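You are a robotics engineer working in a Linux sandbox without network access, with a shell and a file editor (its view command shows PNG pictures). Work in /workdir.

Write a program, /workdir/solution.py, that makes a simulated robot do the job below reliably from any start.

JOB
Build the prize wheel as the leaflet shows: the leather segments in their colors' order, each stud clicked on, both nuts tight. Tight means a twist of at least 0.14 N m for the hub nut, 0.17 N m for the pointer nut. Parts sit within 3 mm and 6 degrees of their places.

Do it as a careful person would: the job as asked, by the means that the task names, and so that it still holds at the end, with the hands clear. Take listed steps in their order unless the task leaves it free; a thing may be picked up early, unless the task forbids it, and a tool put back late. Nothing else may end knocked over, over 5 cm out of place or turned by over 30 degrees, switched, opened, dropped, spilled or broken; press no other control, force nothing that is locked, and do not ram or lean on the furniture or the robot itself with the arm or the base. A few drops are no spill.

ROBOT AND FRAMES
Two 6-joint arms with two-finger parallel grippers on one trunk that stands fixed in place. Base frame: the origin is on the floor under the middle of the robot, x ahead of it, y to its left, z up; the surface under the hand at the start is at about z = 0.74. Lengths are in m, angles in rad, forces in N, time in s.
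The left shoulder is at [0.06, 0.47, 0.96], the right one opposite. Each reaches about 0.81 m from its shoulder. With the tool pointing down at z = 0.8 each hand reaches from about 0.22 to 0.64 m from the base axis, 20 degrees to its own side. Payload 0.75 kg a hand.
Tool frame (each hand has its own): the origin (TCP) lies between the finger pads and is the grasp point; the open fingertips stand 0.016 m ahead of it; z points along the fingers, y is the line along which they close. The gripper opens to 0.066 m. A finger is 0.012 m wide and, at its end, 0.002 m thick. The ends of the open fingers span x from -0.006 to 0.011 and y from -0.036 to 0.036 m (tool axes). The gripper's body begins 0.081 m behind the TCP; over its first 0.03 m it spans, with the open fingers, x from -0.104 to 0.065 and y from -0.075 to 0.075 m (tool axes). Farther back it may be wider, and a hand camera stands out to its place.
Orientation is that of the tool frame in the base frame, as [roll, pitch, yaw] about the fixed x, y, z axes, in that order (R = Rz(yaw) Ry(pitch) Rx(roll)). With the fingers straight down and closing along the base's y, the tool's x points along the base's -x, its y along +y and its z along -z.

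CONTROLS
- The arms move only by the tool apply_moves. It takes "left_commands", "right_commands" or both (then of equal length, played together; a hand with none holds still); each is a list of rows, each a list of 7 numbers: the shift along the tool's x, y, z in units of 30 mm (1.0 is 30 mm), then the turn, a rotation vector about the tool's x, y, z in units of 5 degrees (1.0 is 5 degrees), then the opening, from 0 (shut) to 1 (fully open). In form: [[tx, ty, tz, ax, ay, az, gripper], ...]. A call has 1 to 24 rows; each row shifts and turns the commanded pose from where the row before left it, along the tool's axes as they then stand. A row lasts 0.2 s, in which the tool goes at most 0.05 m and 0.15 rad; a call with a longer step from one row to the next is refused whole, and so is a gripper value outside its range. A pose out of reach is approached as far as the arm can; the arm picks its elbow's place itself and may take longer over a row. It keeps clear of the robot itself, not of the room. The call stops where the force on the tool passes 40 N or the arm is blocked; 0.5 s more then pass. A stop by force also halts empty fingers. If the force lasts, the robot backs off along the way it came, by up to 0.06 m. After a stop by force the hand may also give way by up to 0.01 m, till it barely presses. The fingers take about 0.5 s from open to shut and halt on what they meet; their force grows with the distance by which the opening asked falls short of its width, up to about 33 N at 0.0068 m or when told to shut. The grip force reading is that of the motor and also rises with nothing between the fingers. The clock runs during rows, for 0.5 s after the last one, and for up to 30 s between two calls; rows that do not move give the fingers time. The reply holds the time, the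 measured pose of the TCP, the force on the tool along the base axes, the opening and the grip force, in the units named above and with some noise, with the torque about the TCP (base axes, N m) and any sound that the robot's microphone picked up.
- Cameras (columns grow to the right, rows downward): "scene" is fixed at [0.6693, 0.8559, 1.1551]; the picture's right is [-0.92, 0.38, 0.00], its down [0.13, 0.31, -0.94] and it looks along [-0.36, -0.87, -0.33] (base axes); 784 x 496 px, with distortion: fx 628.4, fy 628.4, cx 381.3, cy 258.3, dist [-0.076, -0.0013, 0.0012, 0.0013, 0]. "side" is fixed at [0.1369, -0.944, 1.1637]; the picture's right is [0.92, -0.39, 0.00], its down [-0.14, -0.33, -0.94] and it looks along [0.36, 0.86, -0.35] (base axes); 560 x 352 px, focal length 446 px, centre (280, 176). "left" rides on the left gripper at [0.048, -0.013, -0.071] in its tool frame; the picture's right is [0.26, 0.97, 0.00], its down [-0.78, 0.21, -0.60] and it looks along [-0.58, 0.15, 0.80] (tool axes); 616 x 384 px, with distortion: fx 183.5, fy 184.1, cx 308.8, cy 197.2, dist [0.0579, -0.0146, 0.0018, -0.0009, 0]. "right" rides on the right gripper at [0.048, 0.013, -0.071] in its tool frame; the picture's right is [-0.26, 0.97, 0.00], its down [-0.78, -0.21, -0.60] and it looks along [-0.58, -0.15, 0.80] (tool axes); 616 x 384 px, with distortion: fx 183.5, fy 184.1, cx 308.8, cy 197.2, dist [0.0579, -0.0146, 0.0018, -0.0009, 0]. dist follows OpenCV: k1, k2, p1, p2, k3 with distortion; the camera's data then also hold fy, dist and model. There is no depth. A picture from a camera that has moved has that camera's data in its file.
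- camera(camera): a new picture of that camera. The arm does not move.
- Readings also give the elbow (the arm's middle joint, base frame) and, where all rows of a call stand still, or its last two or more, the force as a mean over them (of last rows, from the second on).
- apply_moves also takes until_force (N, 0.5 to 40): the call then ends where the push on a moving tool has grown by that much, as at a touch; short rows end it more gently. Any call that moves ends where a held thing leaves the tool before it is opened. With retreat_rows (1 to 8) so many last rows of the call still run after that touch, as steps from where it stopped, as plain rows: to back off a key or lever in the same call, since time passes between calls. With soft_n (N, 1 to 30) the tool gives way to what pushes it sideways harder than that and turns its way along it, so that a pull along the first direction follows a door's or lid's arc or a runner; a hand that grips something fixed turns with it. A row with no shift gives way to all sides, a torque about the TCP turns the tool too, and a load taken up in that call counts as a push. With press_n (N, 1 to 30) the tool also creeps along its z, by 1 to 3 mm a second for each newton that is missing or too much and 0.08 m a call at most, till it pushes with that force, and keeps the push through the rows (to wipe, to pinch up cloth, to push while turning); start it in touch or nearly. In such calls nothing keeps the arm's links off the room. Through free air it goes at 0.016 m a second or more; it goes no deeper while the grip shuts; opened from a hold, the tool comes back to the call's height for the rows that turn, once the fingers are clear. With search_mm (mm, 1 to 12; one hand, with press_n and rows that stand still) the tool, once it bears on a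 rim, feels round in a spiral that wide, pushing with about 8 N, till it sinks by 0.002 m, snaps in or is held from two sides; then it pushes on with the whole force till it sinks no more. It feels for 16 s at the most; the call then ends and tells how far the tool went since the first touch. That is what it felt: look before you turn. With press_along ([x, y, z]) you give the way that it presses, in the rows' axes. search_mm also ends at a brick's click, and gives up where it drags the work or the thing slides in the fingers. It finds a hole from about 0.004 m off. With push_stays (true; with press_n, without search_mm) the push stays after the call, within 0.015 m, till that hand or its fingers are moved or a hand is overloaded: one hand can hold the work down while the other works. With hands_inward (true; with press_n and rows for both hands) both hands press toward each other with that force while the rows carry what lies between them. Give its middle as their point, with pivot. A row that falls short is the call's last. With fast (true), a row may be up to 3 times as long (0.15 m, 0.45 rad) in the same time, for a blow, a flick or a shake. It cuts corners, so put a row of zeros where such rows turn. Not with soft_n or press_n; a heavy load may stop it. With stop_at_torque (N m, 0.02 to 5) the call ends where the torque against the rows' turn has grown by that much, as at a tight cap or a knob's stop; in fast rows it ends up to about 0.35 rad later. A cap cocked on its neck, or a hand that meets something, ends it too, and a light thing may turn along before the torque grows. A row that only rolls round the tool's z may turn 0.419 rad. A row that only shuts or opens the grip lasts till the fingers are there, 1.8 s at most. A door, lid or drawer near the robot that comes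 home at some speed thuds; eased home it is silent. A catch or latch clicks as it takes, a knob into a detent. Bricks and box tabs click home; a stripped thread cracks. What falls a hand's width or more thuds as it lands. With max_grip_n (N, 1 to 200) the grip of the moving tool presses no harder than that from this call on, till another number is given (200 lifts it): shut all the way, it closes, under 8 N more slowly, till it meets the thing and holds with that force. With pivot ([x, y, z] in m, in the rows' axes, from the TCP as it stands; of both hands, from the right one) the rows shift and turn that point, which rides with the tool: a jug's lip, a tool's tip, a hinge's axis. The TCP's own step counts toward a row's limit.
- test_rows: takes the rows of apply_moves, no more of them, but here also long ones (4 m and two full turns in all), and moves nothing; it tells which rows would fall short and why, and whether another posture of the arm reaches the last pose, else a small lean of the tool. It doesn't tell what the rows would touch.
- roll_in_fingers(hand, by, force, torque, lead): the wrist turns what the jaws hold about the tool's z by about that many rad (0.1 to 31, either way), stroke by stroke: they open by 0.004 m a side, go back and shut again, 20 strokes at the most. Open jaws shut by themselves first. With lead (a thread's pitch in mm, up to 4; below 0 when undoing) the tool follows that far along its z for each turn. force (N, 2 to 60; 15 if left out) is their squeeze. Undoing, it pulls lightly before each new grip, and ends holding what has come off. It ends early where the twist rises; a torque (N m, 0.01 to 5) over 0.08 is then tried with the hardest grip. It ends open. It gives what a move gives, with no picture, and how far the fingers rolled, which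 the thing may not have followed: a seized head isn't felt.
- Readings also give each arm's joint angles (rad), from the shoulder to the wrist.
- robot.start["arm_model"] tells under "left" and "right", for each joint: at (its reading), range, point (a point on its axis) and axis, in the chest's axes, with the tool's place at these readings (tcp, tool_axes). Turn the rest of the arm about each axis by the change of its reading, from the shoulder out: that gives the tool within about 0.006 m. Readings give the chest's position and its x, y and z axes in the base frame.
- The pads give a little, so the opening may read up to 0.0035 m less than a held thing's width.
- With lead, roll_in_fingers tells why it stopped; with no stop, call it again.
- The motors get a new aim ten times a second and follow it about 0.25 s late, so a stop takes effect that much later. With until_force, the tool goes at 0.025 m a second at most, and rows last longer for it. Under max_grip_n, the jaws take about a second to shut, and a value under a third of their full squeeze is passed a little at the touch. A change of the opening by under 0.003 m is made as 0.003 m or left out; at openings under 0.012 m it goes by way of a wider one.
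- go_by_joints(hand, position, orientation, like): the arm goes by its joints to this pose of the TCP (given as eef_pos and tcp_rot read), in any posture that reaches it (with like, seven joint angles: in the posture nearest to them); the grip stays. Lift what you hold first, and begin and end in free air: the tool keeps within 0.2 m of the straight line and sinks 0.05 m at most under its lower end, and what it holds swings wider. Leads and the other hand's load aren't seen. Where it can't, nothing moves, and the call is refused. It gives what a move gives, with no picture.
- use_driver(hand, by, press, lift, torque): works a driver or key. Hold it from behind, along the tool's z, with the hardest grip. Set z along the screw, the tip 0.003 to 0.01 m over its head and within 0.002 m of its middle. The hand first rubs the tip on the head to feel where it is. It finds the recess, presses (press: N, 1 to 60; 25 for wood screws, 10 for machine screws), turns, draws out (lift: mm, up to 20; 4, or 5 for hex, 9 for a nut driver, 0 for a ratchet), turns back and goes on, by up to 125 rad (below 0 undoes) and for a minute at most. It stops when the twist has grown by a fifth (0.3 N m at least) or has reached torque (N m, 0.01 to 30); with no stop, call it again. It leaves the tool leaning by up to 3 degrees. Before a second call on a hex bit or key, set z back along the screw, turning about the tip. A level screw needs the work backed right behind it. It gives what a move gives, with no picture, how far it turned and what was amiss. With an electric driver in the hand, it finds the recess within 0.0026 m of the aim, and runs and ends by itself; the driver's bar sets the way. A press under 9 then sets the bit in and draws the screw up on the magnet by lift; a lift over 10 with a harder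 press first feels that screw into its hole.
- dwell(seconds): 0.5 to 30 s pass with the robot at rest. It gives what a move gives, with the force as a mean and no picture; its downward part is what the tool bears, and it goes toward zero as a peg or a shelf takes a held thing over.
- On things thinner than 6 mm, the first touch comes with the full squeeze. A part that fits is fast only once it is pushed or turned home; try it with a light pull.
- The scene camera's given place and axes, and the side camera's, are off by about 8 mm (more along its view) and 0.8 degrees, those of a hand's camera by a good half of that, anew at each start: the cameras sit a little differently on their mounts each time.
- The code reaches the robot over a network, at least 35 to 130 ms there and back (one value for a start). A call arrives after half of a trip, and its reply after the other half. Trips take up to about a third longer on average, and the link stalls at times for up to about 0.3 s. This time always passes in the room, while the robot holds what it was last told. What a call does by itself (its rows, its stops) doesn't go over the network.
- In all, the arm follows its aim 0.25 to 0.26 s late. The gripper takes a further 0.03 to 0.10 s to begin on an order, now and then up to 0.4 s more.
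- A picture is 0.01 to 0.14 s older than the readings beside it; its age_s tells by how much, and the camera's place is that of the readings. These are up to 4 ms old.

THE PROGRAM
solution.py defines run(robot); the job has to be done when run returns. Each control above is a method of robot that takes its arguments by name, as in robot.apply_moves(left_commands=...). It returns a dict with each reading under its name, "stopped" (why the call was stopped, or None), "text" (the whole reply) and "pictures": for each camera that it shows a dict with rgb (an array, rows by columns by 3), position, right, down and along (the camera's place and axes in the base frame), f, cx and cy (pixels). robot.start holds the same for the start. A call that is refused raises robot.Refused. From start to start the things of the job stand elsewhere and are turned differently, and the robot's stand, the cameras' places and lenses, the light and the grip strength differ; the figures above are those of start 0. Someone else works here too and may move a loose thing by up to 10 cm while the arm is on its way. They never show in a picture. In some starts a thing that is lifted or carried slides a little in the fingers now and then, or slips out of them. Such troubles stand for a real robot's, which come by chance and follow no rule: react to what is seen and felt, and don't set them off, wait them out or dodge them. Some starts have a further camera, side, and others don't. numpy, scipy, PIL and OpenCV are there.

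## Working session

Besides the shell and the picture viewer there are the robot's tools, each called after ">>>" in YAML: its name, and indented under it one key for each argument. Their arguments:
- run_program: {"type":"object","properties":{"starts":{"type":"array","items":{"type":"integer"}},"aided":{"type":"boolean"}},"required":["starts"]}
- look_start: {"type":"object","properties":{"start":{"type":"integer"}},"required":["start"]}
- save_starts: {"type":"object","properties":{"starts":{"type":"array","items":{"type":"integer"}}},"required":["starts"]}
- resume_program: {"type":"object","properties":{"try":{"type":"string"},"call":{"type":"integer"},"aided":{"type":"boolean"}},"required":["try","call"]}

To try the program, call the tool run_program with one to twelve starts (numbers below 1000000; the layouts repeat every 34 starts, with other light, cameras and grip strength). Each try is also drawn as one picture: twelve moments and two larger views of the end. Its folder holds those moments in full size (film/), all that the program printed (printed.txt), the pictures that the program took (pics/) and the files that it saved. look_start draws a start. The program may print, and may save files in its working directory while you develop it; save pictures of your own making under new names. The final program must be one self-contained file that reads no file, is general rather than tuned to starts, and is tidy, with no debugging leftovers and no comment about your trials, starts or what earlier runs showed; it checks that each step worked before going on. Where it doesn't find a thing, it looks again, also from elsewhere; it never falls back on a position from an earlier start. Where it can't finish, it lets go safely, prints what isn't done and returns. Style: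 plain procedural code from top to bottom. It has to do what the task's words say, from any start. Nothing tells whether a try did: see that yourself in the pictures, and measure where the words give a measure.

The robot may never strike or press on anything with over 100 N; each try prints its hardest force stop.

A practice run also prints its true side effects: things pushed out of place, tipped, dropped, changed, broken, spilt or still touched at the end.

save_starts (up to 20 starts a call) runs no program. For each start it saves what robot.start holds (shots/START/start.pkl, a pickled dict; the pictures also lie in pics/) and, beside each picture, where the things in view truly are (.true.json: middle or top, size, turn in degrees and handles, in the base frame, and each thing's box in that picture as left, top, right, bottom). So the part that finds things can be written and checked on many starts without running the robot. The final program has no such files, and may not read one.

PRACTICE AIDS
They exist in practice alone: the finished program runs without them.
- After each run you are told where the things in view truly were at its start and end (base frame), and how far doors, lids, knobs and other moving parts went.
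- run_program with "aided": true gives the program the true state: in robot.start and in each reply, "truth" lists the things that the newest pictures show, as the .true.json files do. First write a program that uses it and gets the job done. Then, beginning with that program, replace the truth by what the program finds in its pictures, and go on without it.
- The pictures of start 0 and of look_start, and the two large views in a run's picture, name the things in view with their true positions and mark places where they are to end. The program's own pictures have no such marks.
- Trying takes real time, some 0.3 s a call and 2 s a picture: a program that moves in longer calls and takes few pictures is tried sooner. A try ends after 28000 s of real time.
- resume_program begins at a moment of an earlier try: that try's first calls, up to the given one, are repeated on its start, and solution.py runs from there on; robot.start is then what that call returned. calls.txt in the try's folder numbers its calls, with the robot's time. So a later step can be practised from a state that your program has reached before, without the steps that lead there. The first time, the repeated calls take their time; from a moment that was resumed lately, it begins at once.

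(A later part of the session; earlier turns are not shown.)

```bash
cd /workdir && cat src/i_job.py exp.py hooks.py build.sh
```

```text
# ---------------------------------------------------------------- the steps of the leaflet

# For each kind of part: what it sits on, its seat there, and how high over the seat it meets the pin's tip and
# can last be held up by missing the pin (mm).
SEATS = {'bush': ('plinth', (0, 0, 19.6), 66, 60), 'disc': ('plinth', (0, 0, 35.8), 50, 44),
         'segment': ('disc', (66.3, 0, 7.8), 22.2, 22.2), 'stud': ('disc', (66.3, 0, 21.8), 8.2, 8.2),
         'cover': ('plinth', (0, 0, 60), 25.5, 9.7), 'hub nut': ('plinth', (0, 0, 78), 7.5, 7.5),
         'post': ('plinth', (125.4, 0, 19.6), 76.4, 67.7), 'arrow': ('plinth', (125.4, 0, 79.6), 16.4, 7.7),
         'pointer nut': ('plinth', (125.4, 0, 89.6), 6.4, 6.4)}
NUT_TWISTS = {'hub nut': 0.14, 'pointer nut': 0.17}
PECKS = [(0, 0), (0, 0)] + [(size * np.cos(k * 2.4), size * np.sin(k * 2.4))
                            for k, size in enumerate(np.linspace(1, 2.8, 10) * MM)]


def mounted(kind):
    return [thing for thing in world.things.values() if thing.kind == kind and thing.mounted]


def open_seats(name):
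    """The poses on its base that a part may take."""
    kind = PARTS[name][0]
    seat = pose(np.array(SEATS[kind][1]) * MM)
    ring = [turned(np.eye(4), -k * 60 * DEG) @ seat for k in range(6)]
    if kind == 'segment' and name != SEGMENTS[0]:
        first = world.things[SEGMENTS[0]].local
        return [ring[(round(-heading(first[:3, 3]) / (60 * DEG)) + SEGMENTS.index(name)) % 6]]
    if kind in ('segment', 'stud'):
        return [seat for seat in ring if all(norm((seat - other.local)[:2, 3]) > 0.02 for other in mounted(kind))]
    return [turned(seat, np.pi if kind == 'arrow' else 0)]


def seat_options(name):
    """Where a part's seats are, or can be brought by turning the wheel."""
    base = world.things[SEATS[PARTS[name][0]][0]]
    options = [option(place(base) @ seat) for seat in open_seats(name)]
    for turn in np.arange(-180, 180, 15) * DEG if base.kind == 'disc' else ():
        options += [option(turned(place(base), turn) @ seat, 0.8 + 0.4 * abs(turn), turn) for seat in open_seats(name)
                    if 0 < abs(turn) < (61 if len(open_seats(name)) > 3 else 181) * DEG]
    return options


def fetch(name):
    """Gets a part into a hand with a grip that suits a seat: it is righted, slid or handed on as needed."""
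    kind, handed_on, turns = PARTS[name][0], False, 0
    for _ in range(10):
        thing = locate(name)
        if lean(place(thing)) > 30 * DEG:
            plan = plan_righting(thing)
            if plan is None:
                thing.sure = False
                raise Trouble(f'the {name} cannot be set upright')
            log('RIGHT', name, plan.hand.name, plan.cost, lean(plan.target) / DEG)
            take(thing, plan)
            put_down(plan.hand, plan.target)
            continue
        options = seat_options(name)
        plan = plan_move(thing, options, 0 if kind in NUT_TWISTS else 60 if kind == 'disc' else 45)
        if plan and turns and plan.turn:
            plan = plan_move(thing, [choice for choice in options if not choice.turn]) or plan
        log('PLAN', name, plan and (plan.hand.name, plan.tilt, round(plan.turn / DEG), round(plan.cost, 2)))
        if plan is None or plan.cost > 4 and not handed_on and kind != 'disc':
            receiver = nearest_hand(place(world.things['plinth'])[:3, 3] if SEATS[kind][0] == 'disc'
                                    else options[0].frame[:3, 3])
            if span(receiver, middle(thing)) > EASY_SPAN + 0.01:
                relay = plan_move(thing, free_places(thing, receiver, nearest_hand(middle(thing))))
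                if relay and (plan is None or span(receiver, options[0].frame[:3, 3]) < 0.6):
                    log('RELAY', name, relay.hand.name, relay.tilt, relay.cost, relay.target[:3, 3])
                    take(thing, relay)
                    put_down(relay.hand, relay.target)
                    handed_on = True
                    continue
        if plan is None:
            slide(thing)
        elif plan.turn:
            turn_wheel(wheel_turn() + plan.turn, 7 * DEG)
            turns += 1
        else:
            take(thing, plan)
            return plan
    raise Trouble(f'the {name} cannot be picked up')


def stir(hand, tool, radius, push, twist=0.0):
    """Rubs the held part round a level spiral while bearing down."""
    point, path = carry(tool, PAD), []
    for step, size in enumerate(np.r_[np.linspace(0.4, 1, 12), 0]):
        shift = size * radius * spin(step * 60 * DEG * Z)[:, 0]
        path.append(joints_at(hand, pose(point + shift, spin(size * twist * np.sin(step) * Z)) @ pose(-point) @ tool))
    follow(hand, path, force=-push * Z)


def thread_on(hand, target):
    """Lowers the held part over its pin. Gives its seat on the base."""
    thing = hand.held
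    base, (tip, entry) = world.things[SEATS[thing.kind][0]], np.array(SEATS[thing.kind][2:]) * MM
    seat = min(open_seats(thing.name), key=lambda seat: norm((place(base) @ seat - target)[:3, 3]))
    twist = 4 * DEG if thing.kind in ('post', 'arrow') else 0.0

    def home():
        frame = same_turn(place(base) @ seat, target)
        if thing.shape.symmetry in (1, 4):
            turn = heading((inverse(place(base) @ seat) @ frame)[:3, 0])
            frame = turned(frame, -wrap(turn, 2 * np.pi / thing.shape.symmetry))
        return frame

    def goal(height, aside=(0, 0)):
        return pose([*aside, height]) @ home() @ inverse(thing.local)

    def height():
        return (place(thing) - home())[2, 3]

    def inspect():
        look(hand, thing, *[world.things['plinth']] * (base.kind == 'disc'), base)
        check_hold(hand)
        if not reachable(hand, goal(0), 0.15):
            raise Trouble(f'the {thing.name} has slid in the fingers')

    off = lambda: np.r_[(place(thing) - home())[:3, 3] * 1e3, spin_vector((place(thing) @ inverse(home()))[:3, :3]) / DEG].round(1)
    travel(hand, over(hand, goal(tip), 0.035))
    unsettle(thing, 1.5)
    unsettle(base, 1)
    inspect()
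    glide(hand, goal(tip + 0.012))
    for aside in PECKS:
        inspect()
        glide(hand, goal(tip + 0.004, aside), 0.01)
        settle(hand, goal(tip + 0.004, aside), 0.7 * MM, 3)
        log('ready', off())
        glide(hand, goal(entry - 1.5 * MM, aside), 0.004, learn=0)
        log('touch', off())
        if thing.kind in NUT_TWISTS:
            return seat
        glide(hand, goal(entry - 2 * MM, aside), force=-3 * Z)
        log('bear', off(), force(hand))
        for radius in (1.5 * MM, 3 * MM)[:1 + (base.kind != 'disc')]:
            if height() > entry - 3.5 * MM:
                stir(hand, goal(entry - 2 * MM, aside), radius, 3, twist)
                log('stir', off(), force(hand))
        if height() < entry - 3.5 * MM:
            break
        relax(hand)
        glide(hand, goal(tip + 0.012), 0.01)
        unsettle(thing, 0.7)
        unsettle(base, 1.5 if base.kind == 'disc' else 0.5)
    else:
        raise Trouble(f'the {thing.name} does not find its pin')
    for push in (2, 4, 7):
        glide(hand, goal(0), 0.008, force=-push * Z)
        log('lower', off(), force(hand))
        if height() > 1.5 * MM:
            stir(hand, goal(max(0, height() - 0.005)), 1.5 * MM, push, twist / 2)
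            log('stir', off(), force(hand))
        if height() < 1.5 * MM:
            break
    return seat


def click_on(hand):
    """Pushes the held stud home."""
    joints = hand.joints
    start = place(hand)
    for push in (10, 18, 25, 31):
        follow(hand, [joints] * 2, force=-push * Z)
        log('push', push, ((place(hand) - start)[:3, 3] * 1e3).round(1), force(hand))
        if 'click' in hand.reply['text']:
            break
    follow(hand, [joints], force=-1 * Z)


def leave_seated(hand, seat):
    """Lets go of the held part on its seat and checks that it stays there."""
    thing, hand.held = hand.held, None
    base = world.things[SEATS[thing.kind][0]]
    hang(thing, base)
    open_and_back_off(hand, thing)
    thing.local = same_turn(seat, thing.local)
    forget(thing, [1 * MM, 1 * MM, 2 * MM, 0.02, 0.02, 0.05])
    thing.mounted = True
    unsettle(world.things['disc'], 3 * world.things['disc'].mounted)
    look(hand, *{world.things['plinth']: 0, base: 0, thing: 0})
    log('LEFT', thing.name, mmdeg(gap(same_turn(seat, thing.local), thing.local)), truth_near(thing))
    thing.local = same_turn(seat, thing.local)
    forget(thing, [0.3 * MM, 0.3 * MM, 0.3 * MM, 0.003, 0.003, 0.02])


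def recover():
    """Frees both hands after a mishap."""
    for hand in world.hands.values():
        thing = hand.held
        if thing and abs(hand.opening + 1.2 * MM - thing.shape.width) < 4 * MM:
            relax(hand)
            glide(hand, aloft(hand, place(hand)), 0.01)
            places = free_places(thing, hand, hand)
            tools = [option(turned(end.frame, k * 30 * DEG) @ inverse(thing.local), end.cost)
                     for end in places for k in range(12)]
            end = cheapest(hand, tools, release_opening(thing), thing, np.inf)
            if end:
                put_down(hand, end.frame @ thing.local)
        if hand.held:
            hang(thing, None)
            hand.held, thing.sure = None, False
        if hand.grip == 0:
            set_grip(hand, min(hand.opening + 0.01, FULL_OPENING))


def mount(name):
    for _ in range(5):
        try:
            plan = fetch(name)
            mark(name + '_held')
            seat = thread_on(plan.hand, plan.target)
            if name in STUDS:
                click_on(plan.hand)
            if name in NUT_TWISTS:
                mark(name + '_on')
                raise SystemError('nut')
            leave_seated(plan.hand, seat)
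            mark(name)
            return
        except Trouble as trouble:
            log('TROUBLE', trouble)
            recover()
    raise Trouble(f'the {name} could not be mounted')


def near_both_arms(spindle, _):
    return sum((span(hand, spindle) - limit).clip(0) / 0.02 for hand, limit in zip(world.hands.values(), (0.66, 0.62)))


def under_right_arm(spindle, pin):
    right = world.hands['right']
    handover = np.array([0.35, 0, MAT])
    return ((span(right, spindle) - EASY_SPAN + 0.01).clip(0) + (span(right, pin) - EASY_SPAN + 0.005).clip(0)
            + (0.15 - norm(spindle - handover)).clip(0) / 2 + (0.08 - norm(pin - handover)).clip(0) / 2) / 0.01
def experiment(robot):
    begin_estimate(robot.start); begin_motion(robot); study(survey()); T = world.things; mark('survey')
    log('missing', [n for n in PARTS if n not in T])
    if span(world.hands['left'], place(T['plinth'])[:3, 3]) > 0.7: drag_plinth(T['plinth'], near_both_arms)
    for name in ('bush', 'disc') + SEGMENTS + STUDS: mount(name)
    drag_plinth(T['disc'], under_right_arm); mark('dragged')
    mount('cover')
    turn_wheel(-heading(T['red'].local[:3, 3]), 2 * DEG); mark('aligned')
    mount('hub nut')


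# ================= development hooks
import os, sys, pickle, types, time as _time, traceback
np.set_printoptions(precision=3, suppress=True, linewidth=200)
cv2.setNumThreads(1)
_m = types.ModuleType('rec'); _m.Record = Record; Record.__module__ = 'rec'; sys.modules['rec'] = _m
D = Record(calls=0, pics=0, truth={}, t=0.0, t0=_time.time(), f=None)
def log(*a):
    D.f.write('[%d %.0f] ' % (D.calls, D.t) + ' '.join(str(x) for x in a) + '\n'); D.f.flush()
class _P(pickle.Pickler):
    def persistent_id(self, o):
        if isinstance(o, Proxy): return 'robot'
        if isinstance(o, Record) and hasattr(o, 'hulls'):
            return next((k for k, s in SHAPES.items() if s is o), None)
        if isinstance(o, dict) and 'text' in o and 'stopped' in o: return 'none'
class _U(pickle.Unpickler):
    def persistent_load(self, k): return D.robot if k == 'robot' else SHAPES.get(k)
def save_state(name, extra=None):
    with open(name, 'wb') as f: _P(f).dump((vars(world), extra, D.calls))
def load_state(name):
    w, extra, D.base = _U(open(name, 'rb')).load(); vars(world).clear(); vars(world).update(w); return extra
class Proxy:
    def __init__(self, r): self.r = r; self.start = r.start; self.Refused = r.Refused
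    def __getattr__(self, n):
        def f(**k):
            r = getattr(self.r, n)(**k); D.calls += 1; D.t = r.get('time', D.t)
            if r.get('truth'): D.truth = r['truth']
            if n == 'camera': D.picture = r['pictures'][k['camera']]
            elif n != 'test_rows':
                odd = [l for l in r['text'].split('\n') if not l.startswith(('time', 'left_', 'right_', 'chest', 'left joints', 'right joints'))]
                if odd or r['stopped']: log('   REPLY', n, {a: b for a, b in k.items() if 'commands' not in a and a != 'press_along'}, odd)
            return r
        return f
_snap = snap
def snap(hand):
    v = _snap(hand); D.pics += 1
    save_state('snap%03d.pkl' % D.pics, (hand.name, D.picture, D.truth)); return v
_drive = drive; D.drives = []
def drive(hand, path, **o):
    before = hand.command.copy(), hand.joints.copy(); ok = _drive(hand, path, **o)
    D.drives.append((D.calls, hand.name, np.r_[force(hand), hand.reply[hand.name + '_wrist_torque']], hand.held and hand.held.kind, before, np.array(path), hand.joints.copy(), hand.slack.copy())); return ok
def force(hand): return np.array(hand.reply[hand.name + '_ft_force'])
def mmdeg(g): return (g * np.r_[[1e3] * 3, [1 / DEG] * 3]).round(1)
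def mark(name):
    save_state('st_%s.pkl' % name); log('STATE', name, 'call', D.calls)
def truth_line(names=None):
    out = []
    for t in D.truth:
        w = t['name'].split(); n = w[0] if 'segment' in w else w[-1]
        if names is None or n in names: out.append('%s %s y%d t%d z%s' % (n, t['centre'], t['yaw'], t['tilt'], t['foot_top_z'][0]))
    return '; '.join(out)
def truth_near(thing):
    c = [(norm(middle(thing) - t['centre']), t) for t in D.truth if thing.name.split()[0] in t['name'].split() or thing.name == 'plinth']
    if not c: return 'T:none'
    d, t = min(c, key=lambda x: x[0])
    return 'T:far' if d > 0.03 else 'T:%s y%d t%d z%s' % (((t['centre'] - middle(thing)) * 1e3).round(0), t['yaw'], t['tilt'], t['foot_top_z'])
_run = globals().get('run')
def run(robot):
    D.robot = Proxy(robot); D.f = open('log.txt', 'w')
    try:
        experiment(D.robot)
    except Exception:
        log(traceback.format_exc()); print(traceback.format_exc()[-120:])
    pickle.dump(D.drives, open('drives.pkl', 'wb')); save_state('st_end.pkl')
    log('END', D.pics, 'pics', '%.0f s real' % (_time.time() - D.t0)); print('calls', D.calls, 'pics', D.pics, 'real %.0f' % (_time.time() - D.t0))
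#!/bin/sh
cd /workdir; cat src/*.py hooks.py ${1:-exp.py} > solution.py; python3 -c "import ast;ast.parse(open('solution.py').read())"
```

```bash
cd /workdir && cat src/c_edges.py src/d_search.py src/e_survey.py
```

```text
# ---------------------------------------------------------------- fitting shapes to pictures

def make_view(hand, picture):
    """A picture without its distortion, with the arm's state when it was taken."""
    lens = np.array([[picture['f'], 0, picture['cx']], [0, picture.get('fy', picture['f']), picture['cy']], [0, 0, 1]])
    maps = cv2.initUndistortRectifyMap(lens, np.asarray(picture.get('dist', np.zeros(5)), float), None, lens,
                                       picture['rgb'].shape[1::-1], cv2.CV_32FC1)
    rgb = cv2.remap(picture['rgb'].astype(np.float32), *maps, cv2.INTER_CUBIC, borderMode=cv2.BORDER_REPLICATE)
    inside = cv2.remap(np.ones(rgb.shape[:2], np.uint8), *maps, cv2.INTER_NEAREST)
    tool = inverse(hand.shoulder) @ camera_reading(picture) @ inverse(hand.mount)
    return Record(hand=hand, joints=joints_for(hand.side, tool), opening=hand.opening, lens=lens,
                  rgb=cv2.GaussianBlur(rgb, (0, 0), 0.5), inside=cv2.erode(inside, np.ones((5, 5)), borderValue=0) > 0,
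                  colours=None)


def enter(view):
    """Puts the arm of the estimate where it was for a view."""
    set_joints(view.hand, view.joints)
    view.hand.opening = view.opening


def project(view, points):
    """The pixels of points that are given in the camera's axes."""
    return (points / np.maximum(points[..., 2:], 1e-3)) @ view.lens[:2].T


def finger_frames(tool, opening):
    return [tool @ pose(side * opening / 2 * Y, np.diag([1, side, 1])) for side in (1, -1)]


def blockers(view, skip=()):
    """The fingers and all known things, as shapes and frames in the camera's axes."""
    to_camera = inverse(place(view.hand.camera))
    found = [(FINGER, frame) for frame in finger_frames(inverse(view.hand.camera.local), view.opening)]
    return found + [(thing.shape, to_camera @ place(thing)) for thing in world.things.values() if thing not in skip]


def near_rays(eye, rays, ball):
    along = np.clip(rays @ (ball.middle - eye) / np.square(rays).sum(1), 0, 1)
    return norm(eye + along[:, None] * rays - ball.middle) < ball.radius + 3 * MM


def hidden(points, bodies, margin):
    """Which points the bodies, grown by a margin, hide from the camera."""
    result = np.zeros(len(points), bool)
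    for shape, frame in bodies:
        eye, rays = -frame[:3, 3] @ frame[:3, :3], points @ frame[:3, :3]
        if not near_rays(eye, rays, shape).any():
            continue
        for hull in shape.hulls:
            near = near_rays(eye, rays, hull)
            slope = rays[near] @ hull.planes[:, :3].T + 1e-12
            reach = (margin - hull.planes[:, 3] - hull.planes[:, :3] @ eye) / slope
            result[near] |= np.where(slope < 0, reach, 0).max(1) < np.where(slope > 0, reach, 1).min(1).clip(max=0.995)
    return result


def visible_edges(view, shape, frame, others):
    """Points along the edges of a shape that the view shows, and the edges' directions."""
    eye = -frame[:3, 3] @ frame[:3, :3]
    facing = np.einsum('ej,ekj->ek', eye - shape.ends[:, 0], shape.normals) > 0
    ends = shape.ends[(facing[:, 0] != facing[:, 1]) | (facing[:, 0] & shape.sharp)]
    span = ends[:, 1] - ends[:, 0]
    lengths = norm(np.cross(span, ends[:, 0] - eye)) / norm(ends - eye).prod(1) * view.lens[0, 0]
    totals = np.cumsum(lengths)
    stations = np.arange(0.5, totals[-1], max(1.5, totals[-1] / 600))
    edge = np.searchsorted(totals, stations)
    points = ends[edge, 1] - span[edge] * ((totals[edge] - stations) / lengths[edge])[:, None]
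    seen = carry(frame, points)
    column, row = np.clip(project(view, seen).round(), 0, np.array(view.inside.shape[::-1]) - 1).astype(int).T
    keep = view.inside[row, column] & (seen[:, 2] > 0.02)
    own = ~hidden(seen, [(shape, frame)], -0.15 * MM)
    keep &= own
    keep[keep] = ~hidden(seen[keep], others, 0.0)
    return points[keep], span[edge][keep], keep.sum() / max(own.sum(), 1)


def find_edges(view, pixels, across, reach):
    """How far along `across` the picture has an edge near each pixel, and how strong it is."""
    steps = np.arange(-reach - 1, reach + 1.01, 0.5)
    line = pixels[:, None] + steps[:, None] * across[:, None]
    along = (across @ [[0, 1], [-1, 0]])[:, None]
    profile = sum(cv2.remap(view.rgb, (line + shift * along).astype(np.float32), None, cv2.INTER_CUBIC,
                            borderMode=cv2.BORDER_REPLICATE) for shift in (-0.8, 0, 0.8)) / 3
    slope = norm(profile[:, 2:] - profile[:, :-2])
    before, here, after = slope[:, :-2], slope[:, 1:-1], slope[:, 2:]
    merit = ((here >= before) & (here > after)) * np.minimum(here, 40) * np.exp(-1.5 * (steps[2:-2] / reach) ** 2)
    best = np.arange(len(pixels)), merit.argmax(1)
    bend = np.minimum(before[best] - 2 * here[best] + after[best], -1e-6)
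    offset = np.clip(0.25 * (before[best] - after[best]) / bend, -0.5, 0.5)
    return steps[2:-2][best[1]] + offset, here[best] * (merit[best] > 0)


def edge_rows(view, frame, points, spans):
    """The pixels of edge points, the directions across the edges, and how far nudges move them that way."""
    seen = carry(frame, points)
    pixels = project(view, seen)
    tangents = project(view, carry(frame, points + 1e-3 * spans)) - pixels
    across = tangents @ [[0, 1], [-1, 0]] / (norm(tangents)[:, None] + 1e-12)
    pull = (across @ view.lens[:2] - (across * pixels).sum(1)[:, None] * Z) / seen[:, 2:] @ frame[:3, :3]
    return pixels, across, np.c_[pull, np.cross(points, pull)]


def fit_shape(view, shape, frame, expected, doubt, others, reaches):
    """Moves a shape, given in the camera's axes, onto the picture's edges; doubt is expected's covariance."""
    stiffness = np.linalg.inv(doubt + 1e-12 * np.eye(6))
    for reach in reaches:
        points, spans, shown = visible_edges(view, shape, frame, others)
        if len(points) < 10:
            return None
        pixels, across, rows = edge_rows(view, frame, points, spans)
        offsets, strengths = find_edges(view, pixels, across, reach)
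        step = np.zeros(6)
        for _ in range(4):
            weights = np.minimum(strengths / 20, 1) ** 2 / (1 + ((offsets - rows @ step) / (0.35 * reach)) ** 2)
            weights *= 1 / (0.3 * reach) ** 2 / (3 + len(points) / 40)
            step = np.linalg.solve(rows.T @ (rows * weights[:, None]) + stiffness,
                                   rows.T @ (weights * offsets) + stiffness @ gap(frame, expected))
        frame, offsets = nudge(frame, step), offsets - rows @ step
    packed = np.linalg.qr(np.c_[rows, offsets] * np.sqrt(weights)[:, None], mode='r')[:6]
    score = np.mean(np.minimum(strengths / 12, 1) / (1 + (offsets / 0.8) ** 4))
    return Record(frame=frame, rows=packed[:, :6], misses=packed[:, 6], score=score, shown=shown, count=len(points))


def absorb(view, thing, sighting):
    """Lets the filter learn from a fitted shape, unless it contradicts what is known."""
    camera = view.hand.camera
    expected = inverse(place(camera)) @ place(thing)
    period = 2 * np.pi / thing.shape.symmetry if thing.shape.symmetry else 1e-3
    turn = pose(rotation=spin(round(heading((inverse(sighting.frame) @ expected)[:, 0]) / period) * period * Z))
    rows = sighting.rows @ adjoint(turn) @ relative_sway(thing, camera)
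    misses = sighting.misses - sighting.rows @ adjoint(turn) @ gap(sighting.frame @ turn, expected)
    surprise = misses @ np.linalg.solve(rows @ world.covariance @ rows.T + np.eye(6), misses)
    if surprise < 60:
        correct(rows, misses)
    return surprise < 60


def track(view, thing):
    """Fits a known thing where it is expected. Tells whether the view bears it out, or None if it can't tell."""
    riders = [other for other in world.things.values() if other.parent is thing and thing.kind == 'disc']
    shape = thing.shape
    if riders:
        shape = solid([hull.points / MM for hull in shape.hulls]
                      + [carry(rider.local, rider.shape.points) / MM for rider in riders])
    expected = inverse(place(view.hand.camera)) @ place(thing)
    rows = relative_sway(thing, view.hand.camera)
    doubt = rows @ world.covariance @ rows.T
    others = blockers(view, [thing] + riders)
    points, spans, shown = visible_edges(view, shape, expected, others)
    if len(points) < 15 or shown < 0.3 and len(points) < 80:
        return None
    sizes, axes = np.linalg.eigh(doubt)
    root = axes * np.sqrt(sizes.clip(0))
    effects = edge_rows(view, expected, points, spans)[2] @ root
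    ways = np.linalg.svd(effects, full_matrices=False)[2]
    moves = np.percentile(abs(effects @ ways.T), 90, axis=0)
    reaches = [reach for reach in (9, 6, 4) if reach < 2.5 * norm(moves)] + [3, 2, 1.5]
    starts = [nudge(expected, root @ way * side * pixels / move) for pixels in (7, 14, 21, 28) for side in (1, -1)
              for way, move in zip(ways[:3], moves) if pixels < 2.2 * move]
    best = None
    for start in [expected] + starts[:12]:
        fit = fit_shape(view, shape, start, expected, doubt, others, reaches)
        if fit and (best is None or fit.score > best.score):
            best = fit
        if best and best.score > 0.85:
            break
    thing.score = best.score if best else 0.0
    return bool(thing.score > 0.55 and absorb(view, thing, best))


# ---------------------------------------------------------------- finding parts by their colour

# Brightness, red over green and green over blue, as logarithms relative to the mat: mean and Cholesky factor.
COLOURS = {
    'mat': ((-0.01, 0.00, 0.00), (0.097, -0.001, 0.015, 0.001, -0.001, 0.015)),
    'wood': ((0.03, 0.29, 0.48), (0.171, -0.032, 0.035, -0.047, 0.049, 0.054)),
    'slate': ((-0.57, -0.04, 0.04), (0.362, 0.035, 0.033, 0.023, -0.001, 0.021)),
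    'brown': ((-0.51, 0.39, 0.41), (0.318, -0.008, 0.070, -0.002, 0.106, 0.058)),
    'silver': ((-0.01, 0.09, 0.07), (0.482, -0.006, 0.068, 0.028, 0.027, 0.033)),
    'brass': ((-0.54, 0.29, 0.59), (0.416, -0.052, 0.126, -0.100, 0.247, 0.101)),
    'orange': ((-0.33, 0.73, 0.57), (0.383, -0.065, 0.113, -0.042, 0.174, 0.087)),
    'red': ((-0.72, 1.09, 0.12), (0.390, -0.131, 0.205, 0.019, 0.021, 0.036)),
    'green': ((-0.64, -0.38, 0.45), (0.387, 0.083, 0.103, -0.031, -0.071, 0.041)),
    'black': ((-1.10, 0.14, 0.08), (0.442, 0.003, 0.045, 0.027, 0.021, 0.036)),
    'yellow': ((-0.40, 0.36, 1.24), (0.294, -0.013, 0.028, -0.130, 0.173, 0.203)),
    'blue': ((-0.53, -0.23, -0.34), (0.341, 0.064, 0.088, 0.043, 0.066, 0.034)),
    'cream': ((0.16, 0.17, 0.28), (0.311, -0.008, 0.036, -0.001, 0.017, 0.025)),
}


def colour_map(view):
    """The name of each pixel's colour."""
    if view.colours is None:
        tones = np.log(cv2.GaussianBlur(view.rgb, (0, 0), 0.6).clip(0) + 8) @ np.float32(
            [[1 / 3, 1, 0], [1 / 3, -1, 1], [1 / 3, 0, -1]])
        bluish = tones[(abs(tones[..., 1] + 0.035) < 0.06) & (abs(tones[..., 2] + 0.09) < 0.055) & view.inside]
        bluish = bluish[bluish[:, 0] > 4.4]
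        if len(bluish) > 1500:
            view.hand.mat_tone = np.median(bluish[bluish[:, 0] > np.percentile(bluish[:, 0], 80) - 0.2], 0)
        tones -= np.float32(view.hand.mat_tone)
        glaring = view.rgb[..., 0] > 245
        tones[glaring, 0] = 0.2
        tones[glaring, 1] = np.maximum(tones[glaring, 1], 0.6 * tones[glaring, 2])
        costs = []
        for mean, spread in COLOURS.values():
            factor = np.zeros((3, 3), np.float32)
            factor[np.tril_indices(3)] = spread
            scaled = (tones - np.float32(mean)) @ np.linalg.inv(factor).T
            costs.append(np.einsum('ijk,ijk->ij', scaled, scaled) / 2 + np.log(factor.diagonal()).sum())
        view.colours = np.argmin(costs, 0).astype(np.uint8)
    return view.colours


def paint(view, shape, frame, canvas, corner=(0, 0)):
    """Fills a shape's silhouette into a part of the picture."""
    for hull in shape.hulls:
        seen = carry(frame, hull.points)
        if seen[:, 2].max() > 0.01:
            pixels = (project(view, seen) - corner).clip(-8000, 8000)
            cv2.fillConvexPoly(canvas, cv2.convexHull((pixels * 4).astype(np.int32)), 1, cv2.LINE_8, 2)
    return canvas


def spot(view, pixels, height):
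    """Where the rays of pixels meet a level plane, and how deep in the picture that is."""
    camera = place(view.hand.camera)
    rays = (pixels - view.lens[:2, 2]) / view.lens.diagonal()[:2] @ camera[:3, :2].T + camera[:3, 2]
    depth = (height - camera[2, 3]) / np.minimum(rays[..., 2], -1e-3)
    return camera[:3, 3] + depth[..., None] * rays, depth


def pixel_grid(view):
    return np.dstack(np.indices(view.inside.shape, np.float32)[::-1])


def disk(size):
    return cv2.getStructuringElement(cv2.MORPH_ELLIPSE, (size, size))


def on_mat(points, margin=0.0):
    """Whether points lie over the mat, at least a margin inside its edge."""
    return (abs(carry(inverse(place(world.things['mat'])), points)[..., :2]) < MAT_SIZE / 2 - margin).all(-1)


def floor_height(point):
    return MAT if 'mat' not in world.things or on_mat(point) else TABLE


def in_work_area(points):
    """Leaves out the floor beyond the table and the leaflet."""
    inside = (points[..., 0] > 0.17) & (points[..., 0] < 0.82) & (abs(points[..., 1]) < 0.78)
    if 'mat' in world.things:
        offset = points - place(world.things['mat'])[:3, 3]
        inside &= (offset[..., 0] < MAT_SIZE[0] / 2 + 0.015) | (abs(offset[..., 1]) > 0.25)
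    return inside


def stances(kind, tumbled):
    """The ways in which a part may rest, as rotations."""
    symmetry = SHAPES[kind].symmetry
    yaws = np.arange(0, 360 / symmetry, 15) * DEG if symmetry else [0]
    found = [spin(yaw * Z) for yaw in yaws]
    if tumbled:
        found += [spin(yaw * Z) @ spin(90 * DEG * Y) for yaw in np.arange(0, 360, 22.5) * DEG] + [spin(np.pi * X)]
    return found


def rested(shape, rotation, point):
    """The pose of a shape that lies with its middle over a point."""
    position = point - rotation @ shape.middle
    position[2] = floor_height(point) - (shape.points @ rotation[2]).min()
    return pose(position, rotation)


def resting_doubt(shape, frame):
    """The covariance of a part's pose that its resting on the mat or the table leaves."""
    outline = carry(frame, shape.points)
    if 'mat' not in world.things:
        height, tilt = 5 * MM, 0.03
    elif on_mat(carry(frame, shape.middle), 6 * MM) or not on_mat(outline, -4 * MM).any():
        height, tilt = 0.3 * MM, 0.003
    else:
        height, tilt = 6 * MM, 0.15
    axes = adjoint(inverse(frame) @ pose(carry(frame, shape.middle)))
    return axes @ np.diag(np.square([0.03, 0.03, height, tilt, tilt, 0.4])) @ axes.T


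def cover_blob(view, shape, rotation, point, blob, free, corner):
    """Slides a shape's silhouette onto a patch of colour. Gives how well they agree, and the pose."""
    to_camera = inverse(place(view.hand.camera))
    for _ in range(4):
        frame = rested(shape, rotation, point)
        full = paint(view, shape, to_camera @ frame, np.zeros_like(blob), corner)
        size = 2 * int(2 + 0.15 * np.sqrt(np.count_nonzero(full))) + 1
        near = cv2.dilate(full, np.ones((size, size))) & blob
        own, other = cv2.moments(full & free), cv2.moments(near)
        if min(own['m00'], other['m00']) < 12:
            return 0.0, frame
        centres = np.array([[m['m10'] / m['m00'], m['m01'] / m['m00']] for m in (own, other)]) + corner
        point = point + np.diff(spot(view, centres, carry(frame, shape.middle)[2])[0], axis=0)[0]
    shared = np.count_nonzero(full & near)
    return shared / (own['m00'] + other['m00'] - shared), frame


def search(view, kind, colour, skip=(), tumbled=False, around=None):
    """The sightings of a kind of part that the view holds, apart from things that are known."""
    shape, camera = SHAPES[kind], place(view.hand.camera)
    others = blockers(view, list(skip) + [world.things.get('mat')])
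    taken = (~view.inside).astype(np.uint8)
    for body in others:
        paint(view, *body, taken)
    free = 1 - cv2.dilate(taken, disk(3))
    ground, depth = spot(view, pixel_grid(view), MAT + shape.height / 2)
    blob = (colour_map(view) == list(COLOURS).index(colour)).astype(np.uint8)
    blob = cv2.morphologyEx(cv2.morphologyEx(blob, cv2.MORPH_OPEN, np.ones((2, 2))), cv2.MORPH_CLOSE, disk(5)) & free
    scale = view.lens[0, 0] / depth
    thickness = cv2.distanceTransform(blob, cv2.DIST_L2, 5) / scale
    cores = (thickness > 0.28 * np.ptp(shape.points, axis=0)[:2].min()) & in_work_area(ground)
    cores &= norm(ground - camera[:3, 3]) < 1.7 * (camera[2, 3] - MAT)
    if around is not None:
        cores &= norm(ground[..., :2] - around[0][:2]) < around[1]
    count, labels, stats, _ = cv2.connectedComponentsWithStats(cores.astype(np.uint8))
    found = []
    for label in range(1, count):
        left, top, wide, high, _ = stats[label]
        rows, columns = np.nonzero(labels[top:top + high, left:left + wide] == label)
        deepest = thickness[top + rows, left + columns].argmax()
        row, column = top + rows[deepest], left + columns[deepest]
        if thickness[row, column] > 1.5 * shape.radius:
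            continue
        span = int(3 * shape.radius * scale[row, column])
        corner = np.maximum([column - span, row - span], 0)
        window = np.s_[corner[1]:row + span, corner[0]:column + span]
        covers = [cover_blob(view, shape, rotation, ground[row, column], blob[window], free[window], corner)
                  for rotation in stances(kind, tumbled)]
        for overlap, frame in sorted(covers, key=lambda cover: -cover[0])[:4]:
            if overlap > 0.5:
                start, resting = inverse(camera) @ frame, resting_doubt(shape, frame)
                rows = adjoint(inverse(frame)) @ sway(view.hand.camera)
                reaches = [r for r in (12, 9, 6, 4) if r < 0.3 * shape.radius * scale[row, column]] + [3, 2, 2, 1.5]
                fit = fit_shape(view, shape, start, start, resting + rows @ world.covariance @ rows.T, others, reaches)
                if fit and fit.shown > 0.4:
                    fit.view, fit.overlap, fit.rest, fit.label = view, overlap, frame, label
                    fit.point = carry(camera @ fit.frame, shape.middle)
                    fit.merit = fit.score + 0.5 * overlap + 0.2 * fit.shown
                    found.append(fit)
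    return sorted(found, key=lambda fit: -fit.merit)


SEGMENTS = ('blue', 'cream', 'red', 'green', 'black', 'yellow')
STUDS = tuple(f'stud {number}' for number in range(1, 7))
PARTS = {'plinth': ('plinth', 'slate'), 'disc': ('disc', 'brown'), **{name: ('segment', name) for name in SEGMENTS},
         'cover': ('cover', 'silver'), 'bush': ('bush', 'silver'), 'arrow': ('arrow', 'orange'),
         'post': ('post', 'brown'), 'hub nut': ('hub nut', 'black'), 'pointer nut': ('pointer nut', 'brass'),
         **{name: ('stud', 'brass') for name in STUDS}}
TUMBLERS = ('stud', 'post', 'hub nut', 'pointer nut')


def find_camera_mount(views):
    """Learns how a camera sits on its gripper from the fingers in its pictures."""
    view = Record(**vars(views[0]))
    view.rgb = np.percentile([other.rgb for other in views], 75, axis=0).astype(np.float32)
    camera, sides = view.hand.camera, finger_frames(np.eye(4), view.opening)
    blades = solid([carry(side, BLADE * MM) / MM for side in sides])
    blades.sharp[:] = False
    for reaches in ((24, 18, 12, 9, 6, 4), (4, 3, 2, 1.5)):
        tool = inverse(camera.local)
        rows = relative_sway(view.hand.wobble, camera)
        roots = [(solid([KNUCKLE * [1.1, 1, 1], FINGER_ROOT]), tool @ side) for side in sides]
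        if reaches[0] > 4:
            fit = Record(frame=tool)
        fit = fit_shape(view, blades, fit.frame, tool, rows @ world.covariance @ rows.T, roots, reaches)
    if fit.score > 0.6:
        correct(0.5 * fit.rows @ rows, 0.5 * (fit.misses - fit.rows @ gap(fit.frame, tool)))
    return fit.score


def find_mat(views):
    cell, seen = 4 * MM, np.zeros((250, 400), np.uint8)
    for view in views:
        enter(view)
        ground = spot(view, pixel_grid(view), MAT)[0]
        blue = cv2.erode(((colour_map(view) == 0) & view.inside).astype(np.uint8), disk(3)) > 0
        near = norm(ground - place(view.hand.camera)[:3, 3]) < 0.45
        cells = ((ground[blue & near & in_work_area(ground), :2] + [0, 0.8]) / cell).astype(int)
        seen[cells[:, 0], cells[:, 1]] = 1
    seen = cv2.morphologyEx(cv2.morphologyEx(seen, cv2.MORPH_CLOSE, disk(3)), cv2.MORPH_OPEN, disk(5))
    if not seen.any():
        raise Trouble('the mat is not to be seen')
    corners = (cv2.boxPoints(cv2.minAreaRect(cv2.findNonZero(seen)))[:, ::-1] + 0.5) * cell - [0, 0.8]
    short = min(corners[1] - corners[0], corners[2] - corners[1], key=norm)
    mat = put_thing('mat', 'mat', pose([*corners.mean(0), TABLE], spin(wrap(heading(short), np.pi) * Z)),
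                    np.diag(np.square([5 * MM, 5 * MM, 0.1 * MM, 1e-4, 1e-4, 0.01])))
    for view in views:
        enter(view)
        track(view, mat)


def find_part(name, views, tumbled=False, around=None, skip=()):
    """Searches views for a part and enters it where it shows best. Tells whether it was found."""
    kind, colour = PARTS[name]
    skip = [world.things.get(name), *skip]
    found = []
    for view in views:
        enter(view)
        best_of_patch = {fit.label: fit for fit in reversed(search(view, kind, colour, skip, tumbled, around))}
        found += [fit for fit in best_of_patch.values() if fit.score > 0.6]
    groups = [sorted((fit for fit in found if norm(fit.point - first.point) < doubt_of_place(first)),
                     key=lambda fit: -fit.merit) for first in found]
    for hand in world.hands.values():
        recall(hand)
    group = max(groups, key=lambda fits: fits[0].merit + 0.1 * (fits[1].merit if fits[1:] else 0), default=None)
    if group is None or group[0].merit < 1.2:
        return False
    thing = put_thing(name, kind, group[0].rest, resting_doubt(SHAPES[kind], group[0].rest))
    for fit in group:
        if fit.merit > 1.2:
            enter(fit.view)
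            absorb(fit.view, thing, fit)
            recall(fit.view.hand)
    return True


def doubt_of_place(fit):
    return 0.012 if 'mat' in world.things else 0.05


def study(views):
    """Works out the arms' errors, the mat and all parts from a round of pictures."""
    for hand in world.hands.values():
        find_camera_mount([view for view in views if view.hand is hand])
    for name, (kind, _) in PARTS.items():
        if kind not in ('stud', 'hub nut', 'pointer nut'):
            find_part(name, views)
    find_mat(views)
    for name, (kind, _) in PARTS.items():
        if find_part(name, views, tumbled=kind == 'stud'):
            world.things[name].sure = kind not in ('stud', 'hub nut', 'pointer nut')
```

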